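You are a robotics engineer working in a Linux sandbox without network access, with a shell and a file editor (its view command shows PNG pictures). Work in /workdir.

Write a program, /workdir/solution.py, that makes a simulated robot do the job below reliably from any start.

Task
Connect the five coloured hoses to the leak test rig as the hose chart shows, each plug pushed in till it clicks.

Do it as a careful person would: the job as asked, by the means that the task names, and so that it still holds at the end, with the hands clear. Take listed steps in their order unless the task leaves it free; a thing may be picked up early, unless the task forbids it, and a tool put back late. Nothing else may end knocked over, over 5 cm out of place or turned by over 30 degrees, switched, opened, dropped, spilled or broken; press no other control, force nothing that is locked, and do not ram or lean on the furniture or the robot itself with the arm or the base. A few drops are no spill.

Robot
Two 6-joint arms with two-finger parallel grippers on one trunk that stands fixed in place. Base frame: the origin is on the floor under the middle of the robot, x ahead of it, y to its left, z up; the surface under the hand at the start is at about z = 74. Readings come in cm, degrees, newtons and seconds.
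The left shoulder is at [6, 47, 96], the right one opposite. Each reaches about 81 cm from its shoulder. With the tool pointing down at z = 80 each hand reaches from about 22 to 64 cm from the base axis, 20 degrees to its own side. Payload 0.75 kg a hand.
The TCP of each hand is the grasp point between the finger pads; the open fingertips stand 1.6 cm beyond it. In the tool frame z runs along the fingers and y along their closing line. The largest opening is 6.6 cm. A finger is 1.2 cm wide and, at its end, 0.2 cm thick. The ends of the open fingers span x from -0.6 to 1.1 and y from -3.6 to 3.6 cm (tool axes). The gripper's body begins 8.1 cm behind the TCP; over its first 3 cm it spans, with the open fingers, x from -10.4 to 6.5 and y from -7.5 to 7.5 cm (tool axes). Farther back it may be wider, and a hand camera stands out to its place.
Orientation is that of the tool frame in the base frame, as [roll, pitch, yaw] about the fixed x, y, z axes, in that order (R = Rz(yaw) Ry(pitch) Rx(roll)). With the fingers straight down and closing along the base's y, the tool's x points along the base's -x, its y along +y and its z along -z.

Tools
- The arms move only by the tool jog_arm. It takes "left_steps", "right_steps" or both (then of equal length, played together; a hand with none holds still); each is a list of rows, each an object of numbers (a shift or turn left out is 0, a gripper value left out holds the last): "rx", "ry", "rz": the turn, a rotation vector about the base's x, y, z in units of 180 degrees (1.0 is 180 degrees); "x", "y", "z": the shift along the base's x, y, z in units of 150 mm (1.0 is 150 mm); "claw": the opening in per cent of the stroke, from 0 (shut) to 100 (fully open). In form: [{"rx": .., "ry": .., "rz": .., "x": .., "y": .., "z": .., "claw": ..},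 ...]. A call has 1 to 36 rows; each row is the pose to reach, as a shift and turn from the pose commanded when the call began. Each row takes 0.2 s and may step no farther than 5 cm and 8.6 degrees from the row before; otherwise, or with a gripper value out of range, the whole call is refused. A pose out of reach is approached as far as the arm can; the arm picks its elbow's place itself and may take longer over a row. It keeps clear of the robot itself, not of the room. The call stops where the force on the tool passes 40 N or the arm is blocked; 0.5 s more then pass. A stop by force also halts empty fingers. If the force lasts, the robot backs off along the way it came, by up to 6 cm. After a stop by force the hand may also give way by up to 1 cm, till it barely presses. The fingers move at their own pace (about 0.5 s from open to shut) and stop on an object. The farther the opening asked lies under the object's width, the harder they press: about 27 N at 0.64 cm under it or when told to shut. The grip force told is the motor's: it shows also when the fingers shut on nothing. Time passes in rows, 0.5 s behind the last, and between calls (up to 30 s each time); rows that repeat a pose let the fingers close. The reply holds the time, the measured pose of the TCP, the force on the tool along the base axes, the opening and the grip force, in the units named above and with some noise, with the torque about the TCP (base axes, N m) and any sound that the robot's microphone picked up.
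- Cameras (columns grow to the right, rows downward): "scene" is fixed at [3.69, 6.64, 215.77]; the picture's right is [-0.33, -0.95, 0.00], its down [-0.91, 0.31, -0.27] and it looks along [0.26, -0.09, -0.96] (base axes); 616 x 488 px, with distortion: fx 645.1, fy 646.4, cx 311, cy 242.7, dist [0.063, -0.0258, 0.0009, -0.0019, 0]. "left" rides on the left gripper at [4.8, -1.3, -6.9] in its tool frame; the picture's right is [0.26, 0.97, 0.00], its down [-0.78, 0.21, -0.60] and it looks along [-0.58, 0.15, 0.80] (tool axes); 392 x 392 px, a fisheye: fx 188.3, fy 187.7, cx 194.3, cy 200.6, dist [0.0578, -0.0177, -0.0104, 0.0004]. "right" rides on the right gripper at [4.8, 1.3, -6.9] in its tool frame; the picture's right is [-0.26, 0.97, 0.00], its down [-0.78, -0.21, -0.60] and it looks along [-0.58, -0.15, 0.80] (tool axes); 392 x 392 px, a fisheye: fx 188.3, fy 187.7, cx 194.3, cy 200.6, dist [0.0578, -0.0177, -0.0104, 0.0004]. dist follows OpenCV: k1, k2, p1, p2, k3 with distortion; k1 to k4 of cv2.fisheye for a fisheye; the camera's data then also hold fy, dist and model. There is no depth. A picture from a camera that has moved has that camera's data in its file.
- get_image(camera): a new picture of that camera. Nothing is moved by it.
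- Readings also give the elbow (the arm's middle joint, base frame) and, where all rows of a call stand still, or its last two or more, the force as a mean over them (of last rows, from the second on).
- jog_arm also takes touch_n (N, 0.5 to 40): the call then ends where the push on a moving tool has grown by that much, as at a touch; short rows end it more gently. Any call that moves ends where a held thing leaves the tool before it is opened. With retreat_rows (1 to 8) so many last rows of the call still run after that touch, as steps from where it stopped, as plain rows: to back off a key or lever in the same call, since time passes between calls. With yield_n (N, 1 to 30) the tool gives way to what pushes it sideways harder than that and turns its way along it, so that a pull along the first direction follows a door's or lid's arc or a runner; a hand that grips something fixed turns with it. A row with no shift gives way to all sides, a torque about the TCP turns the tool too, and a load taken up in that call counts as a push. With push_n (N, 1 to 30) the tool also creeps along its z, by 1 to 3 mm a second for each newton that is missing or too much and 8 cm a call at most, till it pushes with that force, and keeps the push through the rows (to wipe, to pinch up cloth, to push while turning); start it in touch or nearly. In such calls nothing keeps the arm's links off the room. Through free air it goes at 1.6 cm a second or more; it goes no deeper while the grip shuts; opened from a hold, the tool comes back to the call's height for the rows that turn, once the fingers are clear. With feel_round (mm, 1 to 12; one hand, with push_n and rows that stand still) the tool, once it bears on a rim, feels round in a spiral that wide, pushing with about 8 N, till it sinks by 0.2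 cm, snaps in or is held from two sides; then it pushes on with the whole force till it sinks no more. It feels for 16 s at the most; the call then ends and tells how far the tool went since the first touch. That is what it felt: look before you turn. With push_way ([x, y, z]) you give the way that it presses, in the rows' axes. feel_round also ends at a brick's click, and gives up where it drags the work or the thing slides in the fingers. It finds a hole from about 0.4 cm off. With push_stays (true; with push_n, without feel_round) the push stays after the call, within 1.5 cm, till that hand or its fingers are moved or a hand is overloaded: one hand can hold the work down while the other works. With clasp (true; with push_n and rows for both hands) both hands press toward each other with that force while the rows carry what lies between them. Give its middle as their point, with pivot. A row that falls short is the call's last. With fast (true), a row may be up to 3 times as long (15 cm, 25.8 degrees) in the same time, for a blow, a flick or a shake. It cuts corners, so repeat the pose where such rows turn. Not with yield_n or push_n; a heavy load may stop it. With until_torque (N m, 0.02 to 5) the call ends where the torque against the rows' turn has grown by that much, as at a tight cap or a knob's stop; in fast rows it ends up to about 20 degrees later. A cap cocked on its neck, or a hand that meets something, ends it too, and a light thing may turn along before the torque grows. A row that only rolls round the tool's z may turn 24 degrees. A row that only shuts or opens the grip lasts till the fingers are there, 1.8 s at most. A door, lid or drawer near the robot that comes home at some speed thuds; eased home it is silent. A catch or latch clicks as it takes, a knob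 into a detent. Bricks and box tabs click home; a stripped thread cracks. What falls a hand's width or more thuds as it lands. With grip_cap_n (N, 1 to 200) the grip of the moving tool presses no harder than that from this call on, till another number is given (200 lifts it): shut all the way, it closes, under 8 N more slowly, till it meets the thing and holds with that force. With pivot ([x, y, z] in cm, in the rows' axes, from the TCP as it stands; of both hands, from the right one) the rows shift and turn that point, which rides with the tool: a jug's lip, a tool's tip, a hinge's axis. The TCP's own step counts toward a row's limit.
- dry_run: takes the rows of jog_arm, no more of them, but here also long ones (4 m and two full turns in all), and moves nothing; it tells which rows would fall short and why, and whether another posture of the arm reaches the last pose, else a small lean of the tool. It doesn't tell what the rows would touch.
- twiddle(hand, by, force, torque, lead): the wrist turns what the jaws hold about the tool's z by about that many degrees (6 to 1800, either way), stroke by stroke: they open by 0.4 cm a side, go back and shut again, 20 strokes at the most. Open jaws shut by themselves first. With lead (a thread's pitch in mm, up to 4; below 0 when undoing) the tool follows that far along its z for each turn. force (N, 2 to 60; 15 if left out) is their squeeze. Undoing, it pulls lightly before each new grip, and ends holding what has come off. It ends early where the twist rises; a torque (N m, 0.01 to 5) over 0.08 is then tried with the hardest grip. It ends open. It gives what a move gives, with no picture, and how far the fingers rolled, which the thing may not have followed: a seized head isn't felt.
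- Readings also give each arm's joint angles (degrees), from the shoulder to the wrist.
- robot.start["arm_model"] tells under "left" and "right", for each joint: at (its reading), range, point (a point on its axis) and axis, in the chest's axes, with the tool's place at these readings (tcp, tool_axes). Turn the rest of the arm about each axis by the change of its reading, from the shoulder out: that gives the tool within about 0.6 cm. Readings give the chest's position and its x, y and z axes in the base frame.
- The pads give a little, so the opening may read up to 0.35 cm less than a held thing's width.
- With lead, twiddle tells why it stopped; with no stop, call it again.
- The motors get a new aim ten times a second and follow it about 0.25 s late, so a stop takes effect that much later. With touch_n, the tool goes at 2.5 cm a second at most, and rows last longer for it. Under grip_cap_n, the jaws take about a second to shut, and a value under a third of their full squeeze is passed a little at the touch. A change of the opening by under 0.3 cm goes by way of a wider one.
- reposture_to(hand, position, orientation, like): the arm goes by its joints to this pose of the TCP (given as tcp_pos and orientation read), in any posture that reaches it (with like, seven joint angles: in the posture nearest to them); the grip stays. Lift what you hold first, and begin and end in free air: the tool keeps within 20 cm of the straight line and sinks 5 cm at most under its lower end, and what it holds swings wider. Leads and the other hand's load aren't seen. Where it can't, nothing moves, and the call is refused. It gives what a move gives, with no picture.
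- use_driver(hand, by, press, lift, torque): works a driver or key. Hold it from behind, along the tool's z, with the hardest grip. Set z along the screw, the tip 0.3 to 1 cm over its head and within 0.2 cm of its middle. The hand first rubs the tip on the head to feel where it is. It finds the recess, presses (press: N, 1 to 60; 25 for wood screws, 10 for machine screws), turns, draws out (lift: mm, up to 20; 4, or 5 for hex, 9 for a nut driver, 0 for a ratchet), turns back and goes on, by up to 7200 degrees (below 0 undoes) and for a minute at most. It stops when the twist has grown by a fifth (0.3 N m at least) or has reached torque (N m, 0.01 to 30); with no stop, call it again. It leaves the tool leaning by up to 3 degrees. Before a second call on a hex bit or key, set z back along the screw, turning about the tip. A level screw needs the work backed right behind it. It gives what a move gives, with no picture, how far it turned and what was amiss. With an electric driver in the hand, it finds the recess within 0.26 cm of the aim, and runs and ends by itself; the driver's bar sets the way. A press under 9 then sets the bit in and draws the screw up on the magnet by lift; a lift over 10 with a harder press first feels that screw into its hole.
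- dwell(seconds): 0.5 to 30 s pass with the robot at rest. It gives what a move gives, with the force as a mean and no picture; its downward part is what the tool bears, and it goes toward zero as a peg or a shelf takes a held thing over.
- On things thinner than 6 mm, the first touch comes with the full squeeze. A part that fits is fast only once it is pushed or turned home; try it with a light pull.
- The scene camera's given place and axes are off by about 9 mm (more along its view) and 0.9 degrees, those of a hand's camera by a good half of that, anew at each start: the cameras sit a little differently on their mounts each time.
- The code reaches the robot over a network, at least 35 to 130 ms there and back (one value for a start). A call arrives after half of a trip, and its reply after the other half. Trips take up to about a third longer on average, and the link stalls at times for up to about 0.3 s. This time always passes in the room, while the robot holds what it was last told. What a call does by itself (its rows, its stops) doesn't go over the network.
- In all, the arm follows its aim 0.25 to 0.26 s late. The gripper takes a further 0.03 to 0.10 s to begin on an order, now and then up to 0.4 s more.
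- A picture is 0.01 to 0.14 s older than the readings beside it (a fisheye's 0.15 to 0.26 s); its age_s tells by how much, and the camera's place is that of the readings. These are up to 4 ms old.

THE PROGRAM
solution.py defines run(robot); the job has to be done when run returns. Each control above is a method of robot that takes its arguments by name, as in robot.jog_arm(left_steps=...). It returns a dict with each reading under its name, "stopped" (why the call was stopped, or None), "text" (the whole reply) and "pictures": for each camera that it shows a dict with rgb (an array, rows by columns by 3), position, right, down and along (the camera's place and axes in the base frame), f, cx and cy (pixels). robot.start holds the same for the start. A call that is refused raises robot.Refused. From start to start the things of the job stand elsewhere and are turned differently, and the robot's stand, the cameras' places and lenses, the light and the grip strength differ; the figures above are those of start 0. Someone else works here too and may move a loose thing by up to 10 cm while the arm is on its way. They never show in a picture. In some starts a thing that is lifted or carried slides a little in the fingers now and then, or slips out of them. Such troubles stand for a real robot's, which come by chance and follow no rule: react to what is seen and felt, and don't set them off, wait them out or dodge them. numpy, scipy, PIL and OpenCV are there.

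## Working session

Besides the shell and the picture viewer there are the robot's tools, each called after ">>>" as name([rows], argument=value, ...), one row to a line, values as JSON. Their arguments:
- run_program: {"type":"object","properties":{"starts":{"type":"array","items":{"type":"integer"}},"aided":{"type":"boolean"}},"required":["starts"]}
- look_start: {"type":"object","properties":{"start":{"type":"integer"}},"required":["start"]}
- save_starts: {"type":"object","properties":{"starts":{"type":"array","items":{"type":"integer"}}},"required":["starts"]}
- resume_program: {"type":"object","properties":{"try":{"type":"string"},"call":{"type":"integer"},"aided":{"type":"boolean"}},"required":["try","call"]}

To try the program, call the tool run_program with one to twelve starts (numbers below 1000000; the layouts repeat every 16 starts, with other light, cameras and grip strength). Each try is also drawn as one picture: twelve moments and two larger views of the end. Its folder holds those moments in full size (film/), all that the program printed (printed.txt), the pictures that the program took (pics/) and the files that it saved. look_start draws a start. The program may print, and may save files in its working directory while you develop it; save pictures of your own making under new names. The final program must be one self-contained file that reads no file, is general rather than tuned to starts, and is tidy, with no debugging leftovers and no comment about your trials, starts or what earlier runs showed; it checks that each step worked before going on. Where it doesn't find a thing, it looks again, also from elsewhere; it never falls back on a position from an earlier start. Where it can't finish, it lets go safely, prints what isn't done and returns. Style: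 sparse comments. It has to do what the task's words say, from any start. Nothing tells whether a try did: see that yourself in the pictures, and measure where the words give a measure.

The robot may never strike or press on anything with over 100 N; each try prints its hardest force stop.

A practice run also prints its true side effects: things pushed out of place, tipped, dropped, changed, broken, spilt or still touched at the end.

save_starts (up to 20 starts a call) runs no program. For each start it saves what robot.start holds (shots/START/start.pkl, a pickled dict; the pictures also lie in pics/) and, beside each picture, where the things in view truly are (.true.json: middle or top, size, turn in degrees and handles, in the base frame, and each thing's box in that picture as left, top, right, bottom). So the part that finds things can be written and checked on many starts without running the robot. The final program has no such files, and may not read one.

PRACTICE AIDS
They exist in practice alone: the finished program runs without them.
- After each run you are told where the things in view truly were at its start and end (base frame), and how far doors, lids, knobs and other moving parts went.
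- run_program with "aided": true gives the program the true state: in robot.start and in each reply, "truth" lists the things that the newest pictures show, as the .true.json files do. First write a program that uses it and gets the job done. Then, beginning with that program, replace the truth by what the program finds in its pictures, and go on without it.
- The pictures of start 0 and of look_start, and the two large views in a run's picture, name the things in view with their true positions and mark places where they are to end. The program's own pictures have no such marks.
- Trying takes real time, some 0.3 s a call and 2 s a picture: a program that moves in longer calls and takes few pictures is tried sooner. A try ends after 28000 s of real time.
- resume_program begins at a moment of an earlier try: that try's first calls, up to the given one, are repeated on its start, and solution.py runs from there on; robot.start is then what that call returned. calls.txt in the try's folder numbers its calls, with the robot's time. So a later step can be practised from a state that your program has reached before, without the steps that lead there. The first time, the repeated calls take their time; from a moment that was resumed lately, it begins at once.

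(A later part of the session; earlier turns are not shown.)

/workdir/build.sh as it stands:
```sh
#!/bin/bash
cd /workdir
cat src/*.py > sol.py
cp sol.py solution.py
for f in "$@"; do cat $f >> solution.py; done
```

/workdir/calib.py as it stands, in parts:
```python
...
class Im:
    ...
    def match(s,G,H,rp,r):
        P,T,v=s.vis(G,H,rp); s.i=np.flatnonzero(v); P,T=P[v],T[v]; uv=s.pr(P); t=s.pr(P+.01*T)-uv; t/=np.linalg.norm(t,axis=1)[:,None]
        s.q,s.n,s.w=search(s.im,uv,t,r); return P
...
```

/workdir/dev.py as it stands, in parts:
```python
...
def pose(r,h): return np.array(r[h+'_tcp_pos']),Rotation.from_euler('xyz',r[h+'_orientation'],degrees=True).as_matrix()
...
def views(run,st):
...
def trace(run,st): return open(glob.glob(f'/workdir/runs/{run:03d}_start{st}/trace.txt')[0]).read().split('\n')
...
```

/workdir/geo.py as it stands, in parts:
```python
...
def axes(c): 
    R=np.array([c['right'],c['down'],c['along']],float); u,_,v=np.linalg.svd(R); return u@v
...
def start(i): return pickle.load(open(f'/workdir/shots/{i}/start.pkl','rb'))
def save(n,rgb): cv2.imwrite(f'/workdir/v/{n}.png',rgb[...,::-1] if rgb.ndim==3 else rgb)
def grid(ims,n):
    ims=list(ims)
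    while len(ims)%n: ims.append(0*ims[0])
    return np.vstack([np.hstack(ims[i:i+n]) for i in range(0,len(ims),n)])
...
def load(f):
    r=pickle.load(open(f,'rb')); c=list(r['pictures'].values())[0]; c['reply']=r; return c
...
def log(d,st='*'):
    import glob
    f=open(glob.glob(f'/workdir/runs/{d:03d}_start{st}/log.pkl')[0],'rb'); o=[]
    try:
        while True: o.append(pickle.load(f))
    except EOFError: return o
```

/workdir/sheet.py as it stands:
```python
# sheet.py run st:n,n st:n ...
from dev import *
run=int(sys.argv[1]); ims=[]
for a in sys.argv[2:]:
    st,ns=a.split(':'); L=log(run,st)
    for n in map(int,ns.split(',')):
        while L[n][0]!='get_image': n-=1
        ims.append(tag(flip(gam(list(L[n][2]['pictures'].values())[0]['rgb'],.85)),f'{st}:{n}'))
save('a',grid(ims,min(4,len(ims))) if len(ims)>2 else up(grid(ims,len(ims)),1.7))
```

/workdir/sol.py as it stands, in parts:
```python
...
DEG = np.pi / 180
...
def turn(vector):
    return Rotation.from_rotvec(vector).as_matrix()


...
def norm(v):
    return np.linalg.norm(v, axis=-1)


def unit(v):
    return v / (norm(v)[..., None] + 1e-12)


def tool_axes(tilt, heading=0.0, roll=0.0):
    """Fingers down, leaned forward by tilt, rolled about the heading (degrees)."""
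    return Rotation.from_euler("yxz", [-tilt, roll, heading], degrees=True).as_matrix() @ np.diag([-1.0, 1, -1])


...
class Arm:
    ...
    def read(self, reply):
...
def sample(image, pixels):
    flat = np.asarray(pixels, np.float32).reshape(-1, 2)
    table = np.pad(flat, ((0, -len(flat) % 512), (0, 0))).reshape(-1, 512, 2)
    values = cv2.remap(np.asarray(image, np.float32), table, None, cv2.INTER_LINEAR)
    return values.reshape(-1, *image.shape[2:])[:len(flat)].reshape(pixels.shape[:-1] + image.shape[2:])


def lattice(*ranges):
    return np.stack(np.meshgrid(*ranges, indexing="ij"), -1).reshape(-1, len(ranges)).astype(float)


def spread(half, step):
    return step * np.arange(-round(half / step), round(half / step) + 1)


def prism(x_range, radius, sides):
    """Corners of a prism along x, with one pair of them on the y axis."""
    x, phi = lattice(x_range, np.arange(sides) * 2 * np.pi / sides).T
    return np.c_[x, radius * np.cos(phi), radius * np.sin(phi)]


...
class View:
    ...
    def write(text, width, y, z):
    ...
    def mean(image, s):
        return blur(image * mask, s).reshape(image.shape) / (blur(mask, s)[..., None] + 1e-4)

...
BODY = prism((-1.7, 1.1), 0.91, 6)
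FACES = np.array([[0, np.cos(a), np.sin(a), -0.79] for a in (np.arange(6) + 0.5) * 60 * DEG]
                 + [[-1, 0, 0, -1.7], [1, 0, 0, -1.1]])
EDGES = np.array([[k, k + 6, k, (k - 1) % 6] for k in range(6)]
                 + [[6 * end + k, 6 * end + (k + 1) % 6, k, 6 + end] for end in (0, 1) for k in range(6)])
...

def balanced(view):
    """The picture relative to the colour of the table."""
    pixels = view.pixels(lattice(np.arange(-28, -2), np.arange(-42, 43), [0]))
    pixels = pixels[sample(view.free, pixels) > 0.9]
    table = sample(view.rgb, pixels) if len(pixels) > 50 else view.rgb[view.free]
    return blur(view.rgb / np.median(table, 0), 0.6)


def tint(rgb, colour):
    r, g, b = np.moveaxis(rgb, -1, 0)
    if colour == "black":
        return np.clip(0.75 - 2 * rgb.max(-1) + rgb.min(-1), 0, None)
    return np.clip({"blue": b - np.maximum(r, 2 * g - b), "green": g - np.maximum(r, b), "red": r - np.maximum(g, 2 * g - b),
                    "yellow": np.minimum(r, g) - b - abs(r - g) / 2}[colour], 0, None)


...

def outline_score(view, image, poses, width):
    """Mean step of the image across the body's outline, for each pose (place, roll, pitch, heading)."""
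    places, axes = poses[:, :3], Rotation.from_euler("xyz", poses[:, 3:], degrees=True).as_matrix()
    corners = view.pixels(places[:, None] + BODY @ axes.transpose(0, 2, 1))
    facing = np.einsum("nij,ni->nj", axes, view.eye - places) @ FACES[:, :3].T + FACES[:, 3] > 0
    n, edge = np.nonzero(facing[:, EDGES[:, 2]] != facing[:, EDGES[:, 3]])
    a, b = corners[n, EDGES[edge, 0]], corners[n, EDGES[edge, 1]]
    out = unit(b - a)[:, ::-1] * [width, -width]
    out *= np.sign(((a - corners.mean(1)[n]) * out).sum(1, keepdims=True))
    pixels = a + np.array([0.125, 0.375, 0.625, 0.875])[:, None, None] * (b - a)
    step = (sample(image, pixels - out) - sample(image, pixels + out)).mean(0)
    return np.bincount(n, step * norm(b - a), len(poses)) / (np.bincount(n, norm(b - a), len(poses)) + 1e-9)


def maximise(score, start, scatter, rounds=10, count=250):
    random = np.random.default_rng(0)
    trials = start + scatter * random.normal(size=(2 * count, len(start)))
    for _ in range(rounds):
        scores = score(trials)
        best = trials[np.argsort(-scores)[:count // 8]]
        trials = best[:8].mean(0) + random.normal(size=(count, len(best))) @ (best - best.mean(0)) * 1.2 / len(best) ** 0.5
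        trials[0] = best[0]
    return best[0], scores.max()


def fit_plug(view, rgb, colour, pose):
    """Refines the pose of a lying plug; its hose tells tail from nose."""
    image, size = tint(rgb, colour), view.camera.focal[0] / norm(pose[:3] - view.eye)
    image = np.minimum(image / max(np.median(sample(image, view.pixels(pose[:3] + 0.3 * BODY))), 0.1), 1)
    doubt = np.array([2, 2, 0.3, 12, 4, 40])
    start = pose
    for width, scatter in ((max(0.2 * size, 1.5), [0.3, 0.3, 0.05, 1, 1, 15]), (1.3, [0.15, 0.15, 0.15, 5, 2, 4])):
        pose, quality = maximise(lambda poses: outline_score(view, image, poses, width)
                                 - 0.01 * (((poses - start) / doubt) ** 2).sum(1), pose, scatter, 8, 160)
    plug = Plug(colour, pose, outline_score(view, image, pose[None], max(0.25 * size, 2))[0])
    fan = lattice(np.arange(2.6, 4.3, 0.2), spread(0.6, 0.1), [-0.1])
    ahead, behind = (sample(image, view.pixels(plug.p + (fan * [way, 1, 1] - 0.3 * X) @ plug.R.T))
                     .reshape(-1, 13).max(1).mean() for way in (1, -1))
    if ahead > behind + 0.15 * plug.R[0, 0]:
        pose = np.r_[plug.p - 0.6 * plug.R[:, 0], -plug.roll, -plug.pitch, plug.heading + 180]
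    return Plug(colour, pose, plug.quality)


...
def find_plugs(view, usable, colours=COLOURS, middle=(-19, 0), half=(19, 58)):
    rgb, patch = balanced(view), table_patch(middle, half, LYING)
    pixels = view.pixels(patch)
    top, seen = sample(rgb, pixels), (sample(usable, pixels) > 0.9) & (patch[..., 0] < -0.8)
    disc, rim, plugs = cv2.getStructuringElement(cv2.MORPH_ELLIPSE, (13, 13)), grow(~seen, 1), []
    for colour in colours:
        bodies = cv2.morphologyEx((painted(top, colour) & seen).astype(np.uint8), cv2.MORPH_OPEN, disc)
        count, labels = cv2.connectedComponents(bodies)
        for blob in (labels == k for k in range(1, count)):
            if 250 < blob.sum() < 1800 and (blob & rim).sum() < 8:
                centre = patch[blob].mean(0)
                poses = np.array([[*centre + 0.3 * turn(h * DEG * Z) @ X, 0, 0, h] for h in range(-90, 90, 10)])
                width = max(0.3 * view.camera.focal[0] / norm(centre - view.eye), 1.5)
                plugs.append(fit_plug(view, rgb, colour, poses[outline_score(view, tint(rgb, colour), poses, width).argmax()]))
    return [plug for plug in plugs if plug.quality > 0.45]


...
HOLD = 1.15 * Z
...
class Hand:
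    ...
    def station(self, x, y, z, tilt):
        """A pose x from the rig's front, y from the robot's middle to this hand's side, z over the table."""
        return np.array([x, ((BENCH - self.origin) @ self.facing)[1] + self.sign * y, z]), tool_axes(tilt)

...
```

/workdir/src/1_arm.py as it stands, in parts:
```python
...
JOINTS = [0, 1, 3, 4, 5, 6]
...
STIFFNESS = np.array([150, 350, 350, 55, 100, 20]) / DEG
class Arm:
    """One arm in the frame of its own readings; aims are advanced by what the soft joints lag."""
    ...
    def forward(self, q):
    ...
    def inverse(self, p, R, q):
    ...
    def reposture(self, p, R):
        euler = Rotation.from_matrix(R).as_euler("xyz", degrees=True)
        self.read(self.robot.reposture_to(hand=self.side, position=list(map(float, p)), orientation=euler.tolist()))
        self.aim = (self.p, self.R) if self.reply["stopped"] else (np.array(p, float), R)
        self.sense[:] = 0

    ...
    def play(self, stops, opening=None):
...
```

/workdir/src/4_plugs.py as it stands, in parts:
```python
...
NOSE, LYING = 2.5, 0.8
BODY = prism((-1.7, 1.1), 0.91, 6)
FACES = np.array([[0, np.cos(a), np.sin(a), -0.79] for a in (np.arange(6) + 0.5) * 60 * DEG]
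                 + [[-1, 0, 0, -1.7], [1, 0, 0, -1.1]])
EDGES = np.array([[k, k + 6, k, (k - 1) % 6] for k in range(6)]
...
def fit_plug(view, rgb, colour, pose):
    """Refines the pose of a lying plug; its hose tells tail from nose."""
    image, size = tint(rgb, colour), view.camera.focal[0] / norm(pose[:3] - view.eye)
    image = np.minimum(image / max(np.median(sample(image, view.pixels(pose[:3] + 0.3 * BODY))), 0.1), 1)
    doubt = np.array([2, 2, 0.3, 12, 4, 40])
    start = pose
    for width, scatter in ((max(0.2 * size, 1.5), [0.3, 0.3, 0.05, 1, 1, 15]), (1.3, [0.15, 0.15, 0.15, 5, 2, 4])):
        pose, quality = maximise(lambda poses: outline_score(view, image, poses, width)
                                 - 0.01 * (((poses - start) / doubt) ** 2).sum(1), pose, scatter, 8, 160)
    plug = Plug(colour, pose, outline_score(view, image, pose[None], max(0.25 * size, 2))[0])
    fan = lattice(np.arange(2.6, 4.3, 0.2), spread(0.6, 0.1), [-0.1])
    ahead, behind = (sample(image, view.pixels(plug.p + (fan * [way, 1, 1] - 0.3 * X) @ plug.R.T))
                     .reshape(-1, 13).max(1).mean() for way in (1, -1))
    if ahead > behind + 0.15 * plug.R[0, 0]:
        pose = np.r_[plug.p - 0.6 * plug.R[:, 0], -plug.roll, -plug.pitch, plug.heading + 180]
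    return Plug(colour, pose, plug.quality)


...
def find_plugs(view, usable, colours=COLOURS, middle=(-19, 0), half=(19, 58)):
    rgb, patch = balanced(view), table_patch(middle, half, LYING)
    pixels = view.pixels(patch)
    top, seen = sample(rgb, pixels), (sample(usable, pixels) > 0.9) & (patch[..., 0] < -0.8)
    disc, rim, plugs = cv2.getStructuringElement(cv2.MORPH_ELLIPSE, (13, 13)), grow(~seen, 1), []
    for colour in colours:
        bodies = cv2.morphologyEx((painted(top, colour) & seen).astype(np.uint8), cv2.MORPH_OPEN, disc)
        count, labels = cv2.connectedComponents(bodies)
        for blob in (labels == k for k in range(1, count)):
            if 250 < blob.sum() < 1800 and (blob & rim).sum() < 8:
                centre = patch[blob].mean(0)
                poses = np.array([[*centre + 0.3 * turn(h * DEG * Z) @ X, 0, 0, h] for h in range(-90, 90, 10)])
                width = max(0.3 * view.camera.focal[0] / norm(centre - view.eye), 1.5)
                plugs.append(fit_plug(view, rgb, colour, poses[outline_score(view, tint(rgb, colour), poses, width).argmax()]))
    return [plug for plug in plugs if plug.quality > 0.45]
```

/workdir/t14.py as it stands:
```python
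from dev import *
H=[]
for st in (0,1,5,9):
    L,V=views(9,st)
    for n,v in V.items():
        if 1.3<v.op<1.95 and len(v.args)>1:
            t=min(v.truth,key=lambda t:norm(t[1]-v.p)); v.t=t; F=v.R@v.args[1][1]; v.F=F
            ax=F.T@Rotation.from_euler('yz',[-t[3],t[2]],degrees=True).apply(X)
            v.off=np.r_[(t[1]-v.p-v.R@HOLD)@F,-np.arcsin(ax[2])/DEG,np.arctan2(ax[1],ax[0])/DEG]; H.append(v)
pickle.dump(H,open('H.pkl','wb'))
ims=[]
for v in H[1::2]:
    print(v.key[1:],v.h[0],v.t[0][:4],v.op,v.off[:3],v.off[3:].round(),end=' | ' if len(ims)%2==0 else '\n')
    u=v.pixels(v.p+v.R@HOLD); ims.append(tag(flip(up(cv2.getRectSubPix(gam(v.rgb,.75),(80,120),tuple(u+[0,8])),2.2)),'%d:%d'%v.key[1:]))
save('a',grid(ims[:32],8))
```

View /workdir/v/a.png

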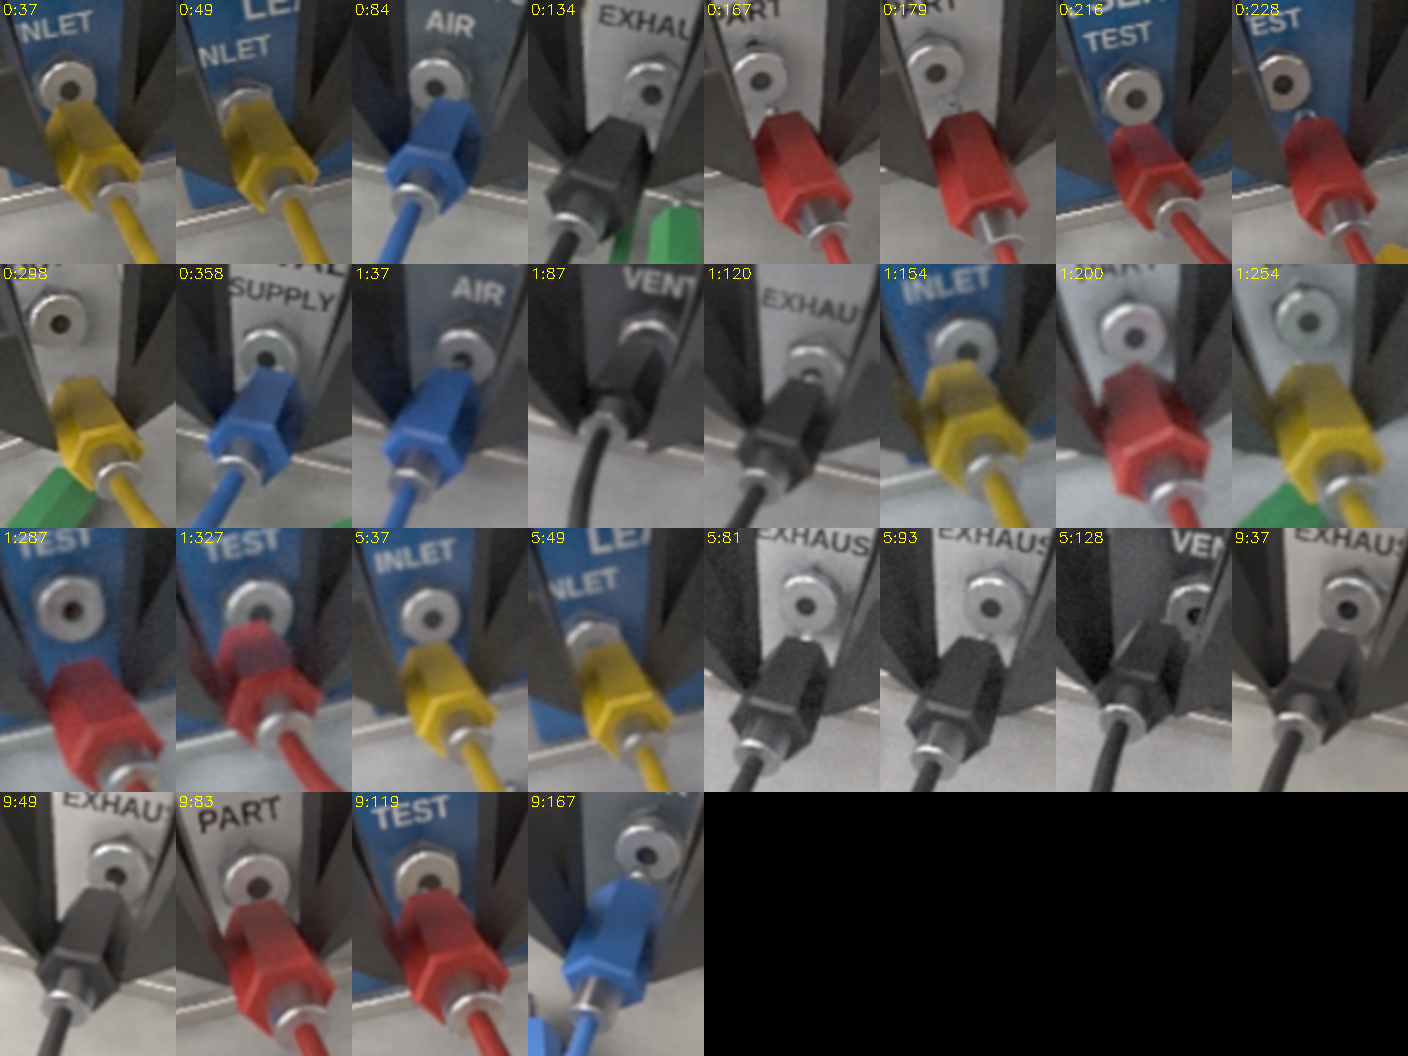

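```bash
cd /workdir && cat > picks.py <<'E'
from dev import *
import re
run=int(sys.argv[1])
for st in sys.argv[2:]:
    L,V=views(run,st)
    for l in trace(run,st):
        m=re.match(r'\s*(\d+)\s+< pick (\w+)\[(.*?)\] h(\S+)',l)
        if not m: continue
        n=int(m[1]); v=V[max(k for k in V if k<n and V[k].op>2)]; est=np.array(m[3].split(),float); t=min(v.truth,key=lambda t:norm(t[1]-est)); F=turn(t[2]*DEG*Z)
        p0,R0=pose(v.last,v.h); o=[]
        g=next(i for i in range(v.n,n+1) if L[i][0]=='jog_arm' and L[i][2][v.h+'_opening']<2)
        for i in (g-1,g,g+1):
            p,R=pose(L[i][2],v.h); P=v.p+p-p0+v.R@R0.T@R@HOLD; tt=min((x for x in L[i][2]['truth'] if 'plug' in x['name']),key=lambda x:norm(x['centre']-v.org-P)); o.append(((tt['centre']-v.org-P)@F).round(1))
        w=V.get(min([k for k in V if k>n]+[1e9])); 
        if w and w.op<2: tw=min(w.truth,key=lambda t:norm(t[1]-w.p)); o.append((tw[1]-w.p-w.R@HOLD).round(1))
        print(st,n,m[2][:4],'est',(est-t[1])@F,'%.0f'%(float(m[4])-t[2]),*o)
E
python picks.py 9 0 1 5 9 | sed 's/  */ /g'
```

```text
0 31 yell est [ 0.17 0.02 -0.24] 0 [ 0.1 -0.3 0.1] [0.1 0. 0.2] [0.2 0.1 0.1] [ 0.2 -0.1 0.1]
0 78 blue est [-0.18 0.41 -0.1 ] 2 [ 0.2 -0.6 0.1] [ 0.3 -0.5 0.2] [ 0.2 -0.5 0.2] [ 0.1 -0.1 0.2]
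0 128 blac est [ 0.12 -0.34 -0.21] 31 [-0.2 -0.1 0. ] [-0.6 -0.4 0.1] [-0.5 -0.4 0. ] [-0.5 0.1 -0. ]
0 161 red est [ 0.16 -0.01 -0.21] 0 [-0.3 -0. -0.1] [-0.3 0.1 -0.1] [-0.3 0. -0.1] [-0.2 -0.1 -0.2]
0 210 red est [-0.02 0.11 -0.1 ] -1 [-0.1 -0.1 -0.4] [-0. -0.1 -0.4] [-0.1 -0. -0.4] [ 0. 0. -0.4]
0 292 yell est [ 0.21 0.18 -0.28] -1 [-0.2 -0.2 -0.2] [-0.2 -0.2 0. ] [-0.2 -0.2 0.1] [ 0. 0.1 -0.2]
0 352 blue est [ 0.05 -0.05 -0.15] 0 [-0. 0.1 0. ] [-0. 0. 0.1] [0. 0. 0.2] [ 0. -0.1 0.1]
1 31 blue est [ 0.2 0.02 -0.3 ] 1 [-0.2 -0.1 0.1] [-0.2 -0. 0.2] [-0.2 0.1 0.2] [ 0. -0.1 0.1]
1 81 blac est [-0.39 -0.48 0.2 ] 23 [0.4 0. 0.2] [1. 0.4 0.3] [1. 0.4 0.4] [ 1.5 -0.1 0.3]
1 114 blac est [-0.1 -0.25 -0.08] 16 [ 0.1 0. -0.3] [ 0. -0.1 -0.2] [ 0. -0. -0.3] [ 0.2 0. -0.3]
1 148 yell est [ 0.19 0.12 -0.22] -1 [-0.1 -0.1 0.1] [-0. 0.1 0.2] [-0.2 0.1 0.1] [-0.1 0. 0.1]
1 194 red est [ 0.17 0.12 -0.06] -1 [-0.2 -0.1 0. ] [-0.4 0.1 0.1] [-0.5 -0.1 -0. ] [-0.3 -0. 0.2]
1 248 yell est [ 0.18 -0.09 -0.17] 0 [-0.3 0.2 0. ] [-0.3 0.1 0.1] [-0.3 0.1 0.1] [-0.4 0.1 0.1]
1 281 red est [-0.02 -0.17 -0.21] -1 [-0.3 0.2 -0.5] [-0.5 0.2 -0.5] [-0.4 0.3 -0.5] [-0.4 0. -0.6]
1 321 red est [ 0.09 -0.04 -0.2 ] -1 [ 0.5 -0. 0.3] [0.5 0.3 0.3] [0.3 0.2 0.2] [0.2 0. 0.1]
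5 31 yell est [ 0.08 -0.04 -0.28] 1 [-0. -0.3 -0.1] [-0.1 0.1 -0.1] [-0.2 0.1 -0.1] [ 0. 0. -0.2]
5 75 blac est [ 0.37 0.01 -0.36] 0 [-0.3 -0.2 -0.1] [-0.3 0. -0.1] [-0.2 0.1 -0. ] [ 0.1 0. -0.1]
5 122 blac est [-0.36 -0.02 -0.04] 2 [0.6 0.1 0.2] [ 0.6 -0. 0.2] [ 0.6 -0. 0.2] [0.7 0.1 0.2]
9 31 blac est [-0.22 -0.11 -0.01] 1 [ 0.5 0.5 -0.1] [ 0.5 -0. -0.1] [ 0.4 -0.1 -0.1] [ 0.6 0. -0.1]
9 77 red est [ 0.3 -0.09 -0.24] -1 [-0.4 0. -0. ] [-0.4 0. -0. ] [-0.5 0. -0.1] [-0.2 -0. -0. ]
9 113 red est [ 0.23 -0.03 -0.17] 0 [-0.3 -0. -0.1] [-0.3 0. 0. ] [-0.3 -0. 0.1] [-0.2 -0. 0.1]
9 161 blue est [ 0.19 0.03 -0.25] 1 [ 0.1 -0.1 0.1] [ 0.2 -0. 0.2] [ 0.2 -0.1 0.2] [ 0.3 -0.1 -0. ]
```

```bash
cd /workdir && cat > exp1.py <<'E'
def run(robot):
    a=Arm(robot,'left'); a.reposture([46,14,88],tool_axes(30)); q=a.inverse(*a.aim,a.q); D=[]
    for s in [1]*36+[0]*6+[-1]*36+[1]*36:
        q=q+s*.12*DEG; a.play([a.forward(q)[:2]]); D.append(np.r_[q,a.q,np.radians(a.reply['left_joint angles'])[JOINTS],a.force,a.reply['left_ft_torque']])
    np.save('D.npy',D)
E
./build.sh exp1.py
```

```text
(no output)
```

>>> run_program(starts=[1], aided=true)

```text
start 1: the program ran to its end; ended at 101 s after 115 calls; force stops 0; side effects: none; picture: runs/010_start1/film.png
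truly, at the start (base frame, cm): black hose middle [34.4, -0.3, 74.4]; black hose plug middle [44.2, 8.1, 74.8], turned -60.0 degrees; black hose plug middle [46.6, 3.4, 74.8], turned -65.0 degrees; blue hose middle [35.4, 26.6, 74.3]; blue hose plug middle [47.7, 22.8, 74.8], turned -119.0 degrees; blue hose plug middle [45.0, 18.1, 74.8], turned -119.0 degrees; yellow hose middle [33.5, -24.7, 74.3]; yellow hose plug middle [45.8, -21.1, 74.8], turned -86.0 degrees; yellow hose plug middle [46.2, -26.5, 74.8], turned -86.0 degrees; red hose middle [29.8, -37.8, 74.3]; red hose plug middle [42.6, -38.2, 74.8], turned -104.0 degrees; red hose plug middle [41.3, -43.4, 74.8], turned -104.0 degrees; green hose middle [39.4, 0.8, 74.4]; green hose plug middle [51.5, -3.5, 74.8], turned -122.0 degrees; green hose plug middle [48.6, -8.1, 74.8], turned -119.0 degrees
truly, at the end (base frame, cm): black hose middle [34.4, -0.3, 74.4]; black hose plug middle [44.2, 8.1, 74.8], turned -60.0 degrees; black hose plug middle [46.6, 3.4, 74.8], turned -65.0 degrees; blue hose middle [35.4, 26.6, 74.3]; blue hose plug middle [47.7, 22.8, 74.8], turned -119.0 degrees; blue hose plug middle [45.0, 18.1, 74.8], turned -119.0 degrees; yellow hose middle [33.5, -24.7, 74.3]; yellow hose plug middle [45.8, -21.1, 74.8], turned -86.0 degrees; yellow hose plug middle [46.2, -26.5, 74.8], turned -86.0 degrees; red hose middle [29.8, -37.8, 74.3]; red hose plug middle [42.6, -38.2, 74.8], turned -104.0 degrees; red hose plug middle [41.3, -43.4, 74.8], turned -104.0 degrees; green hose middle [39.4, 0.8, 74.4]; green hose plug middle [51.5, -3.5, 74.8], turned -122.0 degrees; green hose plug middle [48.6, -8.1, 74.8], turned -119.0 degrees; hose chart middle [79.3, -7.1, 87.5], turned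 -93.0 degrees
```

```bash
cd /workdir && cat > t15.py <<'E'
from dev import *
D=np.load(sorted(glob.glob('runs/*/D.npy'))[-1]); ims=[]
a=Arm(types.SimpleNamespace(start=geo.start(1)),'left')
T=np.array([-a.forward(d[6:12])[2].T@np.r_[d[18:21],100*d[21:]]/STIFFNESS/DEG for d in D])
for j in range(6):
    im=np.full((260,480,3),255,'u1'); im[50::80]=200; e=(D[:,j]-D[:,6+j])/DEG; e2=(D[:,j]-D[:,12+j])/DEG
    for y,c in ((e,(255,0,0)),(e2,(0,180,0)),(T[:,j],(0,0,255))): cv2.polylines(im,[np.c_[np.arange(len(y))*4+5,130-80*(y-(y.max()+y.min())/2)].astype('i4')],False,c)
    ims.append(im)
save('a',grid(ims,3))
E
python t15.py
```

```text
(no output)
```

View /workdir/v/a.png

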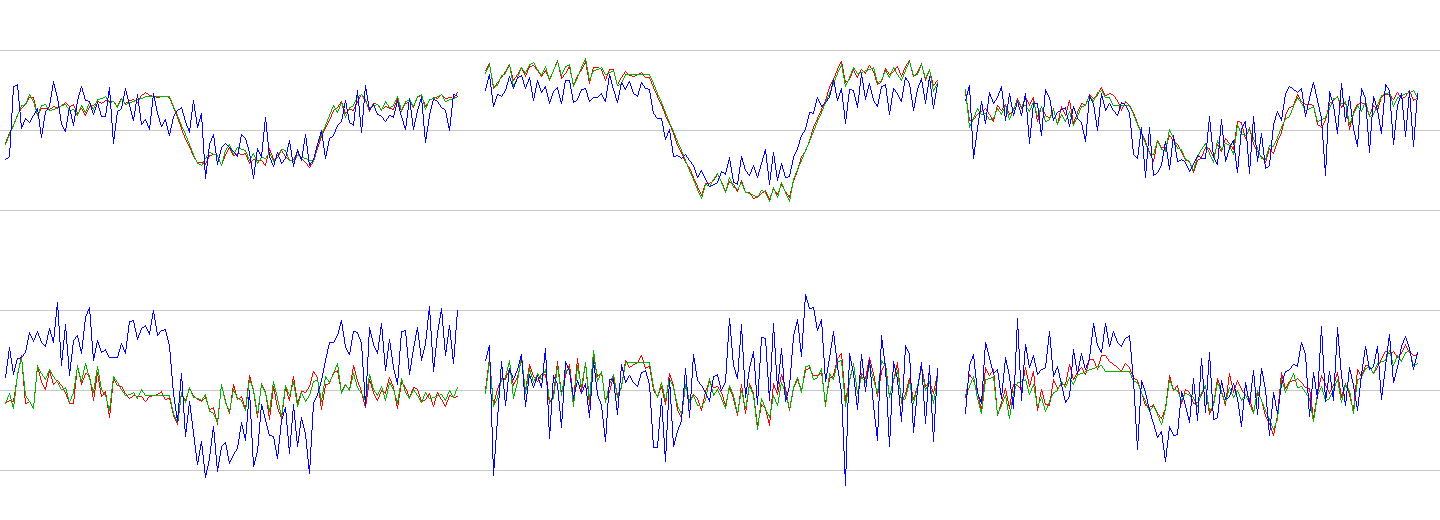

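```bash
cd /workdir
python - <<'E'
s=open('src/4_plugs.py').read()
a=s.index('def outline_score'); b=s.index('def maximise')
s=s[:a]+'''def outline_score(view, image, places, axes, width):
    """Mean step of the image across the body's outline for each pose; pixels that are NaN do not count."""
    corners = view.pixels(places[:, None] + BODY @ axes.transpose(0, 2, 1))
    facing = np.einsum("nij,ni->nj", axes, view.eye - places) @ FACES[:, :3].T + FACES[:, 3] > 0
    n, edge = np.nonzero(facing[:, EDGES[:, 2]] != facing[:, EDGES[:, 3]])
    a, b = corners[n, EDGES[edge, 0]], corners[n, EDGES[edge, 1]]
    out = unit(b - a)[:, ::-1] * [width, -width]
    out *= np.sign(((a - corners.mean(1)[n]) * out).sum(1, keepdims=True))
    pixels = a + np.array([0.125, 0.375, 0.625, 0.875])[:, None, None] * (b - a)
    step = np.nan_to_num(sample(image, pixels - out) - sample(image, pixels + out), nan=0.25).mean(0)
    return np.bincount(n, step * norm(b - a), len(places)) / (np.bincount(n, norm(b - a), len(places)) + 1e-9)


'''+s[b:]
s=s.replace('outline_score(view, image, poses, width)','outline_score(view, image, *frames(poses), width)').replace('outline_score(view, image, pose[None],','outline_score(view, image, *frames(pose[None]),').replace('tint(rgb, colour), poses, width','tint(rgb, colour), *frames(poses), width')
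s=s.replace('def balanced','''def frames(poses):
    return poses[..., :3], Rotation.from_euler("xyz", poses[..., 3:], degrees=True).as_matrix()


def balanced''')
s=s.replace("    doubt = np.array([2, 2","    image[~view.free] = np.nan\n    doubt = np.array([2, 2")
open('src/4_plugs.py','w').write(s)
E
./build.sh
cat > t16.py <<'E'
from dev import *
import sol
D=[]
for st in (0,1,5,9):
    L,V=views(9,st)
    for n,v in V.items():
        if abs(v.op-3.6)<.1:
            t=min(v.truth,key=lambda t:norm(t[1]-v.p))
            if t[1][2]<.9 and norm(t[1]-v.p)<8:
                im=tint(balanced(v),t[0]); im=np.minimum(im/max(np.median(sample(im,v.pixels(t[1]+.3*BODY))),.1),1); im[~v.free]=np.nan; D.append((v,t,im))
from scipy.optimize import minimize
R={}
for v,t,im in D:
    def f(x):
        sol.BODY=prism((x[0],x[1]),x[2],6); return -outline_score(v,im,*frames(np.r_[t[1]+turn(t[2]*DEG*Z)@Y*x[3],0,0,t[2]+x[4]*20][None]),1.3)[0]
    x,q=maximise(lambda xs:np.array([-f(x) for x in xs]),np.array([-1.7,1.1,.9,0,0]),.08,6,80); R.setdefault(t[0],[]).append(np.r_[x,q])
for k in R: print(k,len(R[k]),np.median(R[k],0),np.std(R[k],0))
E
python t16.py
```

```text
yellow 5 [-1.65  0.94  0.87  0.06 -0.02  0.38] [0.05 0.04 0.04 0.04 0.03 0.03]
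blue 14 [-1.67  0.91  0.87  0.06 -0.01  0.31] [0.07 0.08 0.08 0.1  0.05 0.05]
black 8 [-1.63  0.95  0.91 -0.08  0.01  0.29] [0.09 0.07 0.04 0.05 0.09 0.06]
red 6 [-1.64  0.96  0.9   0.01  0.01  0.42] [0.02 0.03 0.01 0.04 0.03 0.04]
green 1 [-1.66  0.96  0.97 -0.06 -0.05  0.54] [0. 0. 0. 0. 0. 0.]
```

```bash
cd /workdir && python - <<'E'
s=open('src/4_plugs.py').read()
s=s.replace('BODY = prism((-1.7, 1.1), 0.91, 6)','BODY = prism((-1.65, 0.95), 0.89, 6)').replace('-0.79]','-0.77]').replace('[[-1, 0, 0, -1.7], [1, 0, 0, -1.1]]','[[-1, 0, 0, -1.65], [1, 0, 0, -0.95]]').replace('plug.p - 0.6 * plug.R','plug.p - 0.7 * plug.R')
s+='''def rim(x, radius, degrees, sides=None):
    """Points on a round or six-sided rim of the plug, by their angle from its top, with their outward ways."""
    phi = np.radians(degrees)
    face = phi if sides is None else np.round(phi / (60 * DEG)) * 60 * DEG
    radius = radius / np.cos(phi - face)
    return np.c_[0 * phi + x, radius * np.sin(phi), radius * np.cos(phi)], np.c_[0 * phi, np.sin(face), np.cos(face)]


def fit_held(view, colour, held, opening):
    """The held plug's (place, axes) in the tool frame, sought near the given ones, and how well it shows."""
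    rgb, place, axes = balanced(view), view.p + view.R @ held[0], view.R @ held[1]
    light, white = np.log(rgb.mean(2) + 0.1), np.log(rgb.min(2) + 0.15)
    paint = -light if colour == "black" else W[0] * tint(rgb, colour) / (rgb.max(2) + W[1])
    corners = np.array([-90, 90])
    marks = [(paint, "step", W[2], rim(W[3], W[4], spread(75, 10))),
             (paint, "step", W[5], rim(-1.65, W[6], np.r_[80:150:10, -80:-150:-10])),
             (white, "ridge", W[7], rim(W[8], W[9], spread(100, 12.5))),
             (light, "ridge", W[10], rim(W[11], W[12], spread(75, 10))),
             (-paint, "step", W[13], rim(-1.72, W[14], spread(90, 15)))]

    def score(poses):
        shifts, turns = frames(poses)
        total = -W[15] * np.sqrt(1 + ((poses - start) / doubt) ** 2).sum(1)
        for image, kind, weight, (points, ways) in marks:
            middle, beyond = (view.pixels(place + (shifts[:, None] + at @ turns.transpose(0, 2, 1)) @ axes.T)
                              for at in (points, points + 0.05 * ways))
            out = unit(beyond - middle) * (1.5 if kind == "step" else W[16])
            inner, outer = sample(image, middle - out), sample(image, middle + out)
            strength = inner - outer if kind == "step" else 2 * sample(image, middle) - inner - outer - W[17] * abs(inner - outer)
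            total = total + weight * np.arcsinh(strength / W[18]).mean(1)
        return total

    start, doubt = np.array([0, 0, 0, 0, 0, 0]), np.array([0.25, 0.04, 0.12, 5, 3, 1])
    pose, quality = max((maximise(score, start + np.r_[along, 0, 0, 0, 0, 0], [0.3, 0.06, 0.2, 5, 5, 1], 12)
                         for along in (-0.6, 0, 0.6, 1.2)), key=lambda fit: fit[1])
    shift, turned = frames(pose)
    return (held[0] + held[1] @ shift, held[1] @ turned), quality


W = [2, 0.3, 1, 0.95, 0.77, 0.7, 0.77, 1, -2.48, 0.42, 0.7, -1.66, 0.73, 0.3, 0.45, 0.06, 2.5, 0.5, 0.2]


'''
open('src/4_plugs.py','w').write(s)
E
./build.sh
cat > t17.py <<'E'
from dev import *
H=pickle.load(open('H.pkl','rb')); ims=[]; E=[]; t0=time.time()
for v in H:
    held=v.args[1]; (p,R),q=fit_held(v,v.t[0],held,v.op); P=v.p+v.R@p; A=v.R@R
    tx=Rotation.from_euler('yz',[-v.t[3],v.t[2]],degrees=True).apply(X)
    e=np.r_[P+2.5*A[:,0]-v.t[1]-2.5*tx,(A[2,0]-tx[2])/DEG,(A[1,0]-tx[1])/DEG,q]; E.append(e)
    if norm(e[1:3])>.2: print(v.key,v.t[0],e)
E=np.array(E); B=np.array([v.t[0]=='black' for v in H]); print((time.time()-t0)/len(H))
for m in (B,~B): print(E[m].mean(0),E[m].std(0),E[m,5].min())
E
python t17.py
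```

```text
(9, 1, 84) black [ -1.71   0.17  -0.3  -12.26   2.93   1.37]
(9, 1, 324) red [-0.14  0.28  0.11  0.26  4.78  3.2 ]
(9, 1, 327) red [-0.18  0.16  0.12  1.05  2.64  3.42]
(9, 5, 125) black [-0.11 -0.18 -0.11  0.61 -1.7   2.77]
0.2554938154561179
[-0.34 -0.05 -0.   -0.47  0.03  3.29] [0.37 0.08 0.09 3.1  1.22 0.79] 1.3717311912110839
[-0.2   0.03  0.05 -0.22 -0.23  3.66] [0.1  0.06 0.07 0.88 1.08 0.52] 2.874459002804709
```

```bash
cd /workdir && python - <<'E'
s=open('src/4_plugs.py').read()
a=s.index('def rim(')
s=s[:a]+'''def rim(x, radius, degrees, roll=None):
    """Points on a rim of the plug by their angle from above, with outward ways; six-sided if a roll is given."""
    face = degrees if roll is None else np.round((degrees - roll) / 60) * 60 + roll
    phi, face = np.radians(degrees), np.radians(face)
    radius = radius / np.cos(phi - face)
    return np.c_[0 * phi + x, radius * np.sin(phi), radius * np.cos(phi)], np.c_[0 * phi, np.sin(face), np.cos(face)]


def plug_marks(view, colour, roll):
    """Edges and bright rims of a plug seen from behind: (image, is a bright line, weight, rim)."""
    rgb = balanced(view)
    light, white = np.log(rgb.mean(2) + 0.1), np.log(rgb.min(2) + 0.15)
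    paint = -light if colour == "black" else 2 * tint(rgb, colour) / (rgb.max(2) + 0.3)
    top = np.arange(-75, 76, 10)
    return [(paint, False, 1, rim(0.95, 0.77, top, roll)),
            (paint, False, 0.7, rim(-1.65, 0.77, np.r_[85:150:10, -85:-150:-10], roll)),
            (-paint, False, 0.3, rim(-1.72, 0.45, spread(90, 15))),
            (light, True, 0.7, rim(-1.66, 0.73, top, roll)),
            (white, True, 1, rim(-2.48, 0.42, spread(100, 12.5)))]


def marks_score(view, marks, places, axes):
    total = 0
    for image, bright_line, weight, (points, ways) in marks:
        middle, beyond = (view.pixels(places[:, None] + at @ axes.transpose(0, 2, 1))
                          for at in (points, points + 0.05 * ways))
        out = unit(beyond - middle) * (2.5 if bright_line else 1.5)
        inner, outer = sample(image, middle - out), sample(image, middle + out)
        strength = 2 * sample(image, middle) - inner - outer - abs(inner - outer) / 2 if bright_line else inner - outer
        total = total + weight * np.arcsinh(strength / 0.2).mean(1)
    return total


def fit_held(view, colour, held, opening):
    """The held plug's (place, axes) in the tool frame, sought near the given ones, and how well it shows."""
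    marks = plug_marks(view, colour, 30 if opening < 1.57 else 0)
    place, axes, doubt = view.p + view.R @ held[0], view.R @ held[1], np.array([0.25, 0.03, 0.12, 5, 3, 0.7])

    def score(poses):
        shifts, turns = frames(poses)
        return (marks_score(view, marks, place + shifts @ axes.T, axes @ turns)
                - 0.06 * np.sqrt(1 + (poses / doubt) ** 2).sum(1))

    pose, quality = max((maximise(score, np.r_[along, np.zeros(5)], [0.3, 0.06, 0.2, 5, 5, 1], 12)
                         for along in (-0.7, -0.2, 0.2, 0.7, 1.3)), key=lambda fit: fit[1])
    shift, turned = frames(pose)
    return (held[0] + held[1] @ shift, held[1] @ turned), quality


'''
s=s.replace('disc, rim, plugs','disc, border, plugs').replace('(blob & rim)','(blob & border)')
open('src/4_plugs.py','w').write(s)
E
./build.sh; python t17.py; grep -h find_hole runs/009_*/trace.txt | awk '{printf "%s %s; ", $5,$6}'; grep -B1 'no longer' runs/009_*/trace.txt | grep look | cut -c5-36 | head -9; python sheet.py 9 0:9,13 1:9,13 5:9,13 9:9,13
```

```text
(9, 1, 84) black [-0.17  0.1  -0.34 -2.78  2.15  1.35]
(9, 1, 197) red [ 0.1   0.04 -0.24  0.64 -0.68  3.36]
(9, 1, 324) red [-0.03  0.26  0.03  0.06  4.78  3.54]
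(9, 5, 34) yellow [ 0.15 -0.05 -0.27 -0.69 -0.74  3.47]
(9, 5, 125) black [ 0.05 -0.16 -0.19  0.86 -1.83  2.94]
0.2824849912098476
[-0.07 -0.04 -0.11  0.49 -0.16  3.44] [0.12 0.06 0.07 1.07 1.03 0.81] 1.3475266716750078
[-0.03  0.01 -0.05  0.19 -0.19  3.91] [0.1  0.06 0.07 0.77 1.05 0.55] 3.0336350897564106
-4.52 4.93];  ; 24.02 4.91]; 14.44 4.91]; -1.23 -24.54; -1.23 -24.54; -1.23 -10.02; -1.23 -10.02; 3.48 4.91]; 9.02 4.93]; 24.02 4.87];  ; 14.58 5.29]; -4.56 4.97]; -1.23 -24.52; 3.46 4.93]; -1.23 -10.02; -1.23 -10.02; -4.52 4.91];  ; 14.46 4.91]; 14.46 4.91];  ; 14.46 4.89]; 14.46 4.95]; -1.23 -24.52; -1.23 -10.04; 24.02 4.89]; /009_start0/trace.txt- 109   loo
/009_start0/trace.txt- 320   loo
/009_start1/trace.txt-  62   loo
/009_start1/trace.txt- 349   loo
/009_start5/trace.txt- 149   loo
/009_start5/trace.txt- 161   loo
/009_start5/trace.txt- 176   loo
/009_start5/trace.txt- 188   loo
/009_start5/trace.txt- 200   loo
```

View /workdir/v/a.png

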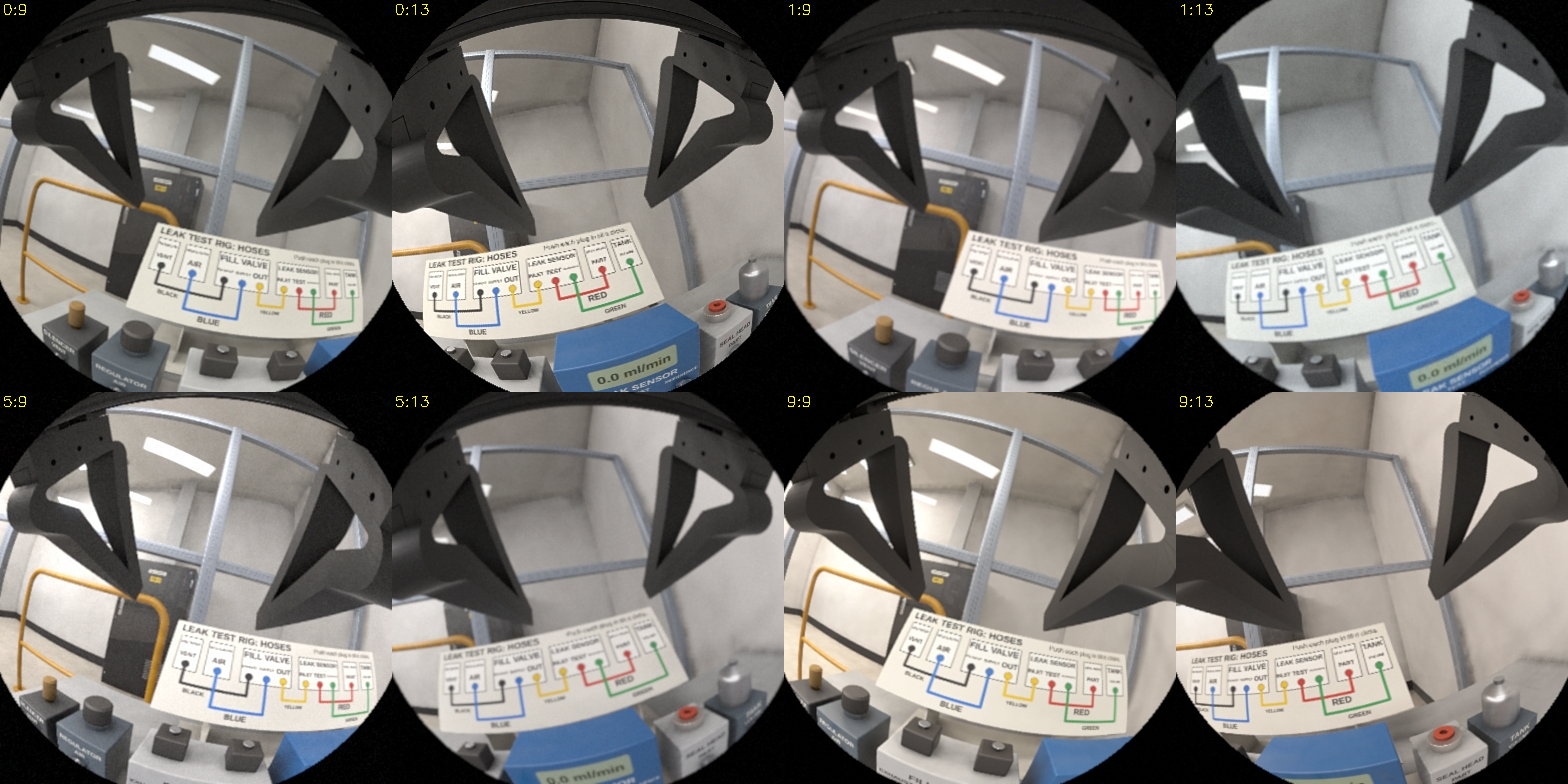

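```bash
cd /workdir
cat > t18.py <<'E'
from dev import *
ims=[];C=[]
for st in (0,1,5,9):
    L,V=views(9,st)
    for n in (9,13):
        v=V[n]; C.append(v); zs,ys=np.arange(22,6,-.1),np.arange(36,-36,-.1); P=lattice([22],zs,ys)[:,[0,2,1]].reshape(len(zs),len(ys),3)
        ims.append(sample(v.rgb,v.pixels(P)).astype('u1'))
pickle.dump(C,open('C.pkl','wb'))
save('b',grid(ims,2))
E
python t18.py; python sheet.py 9 0:109,320,253,332 1:349,276 5:161 9:188
```

```text
(no output)
```

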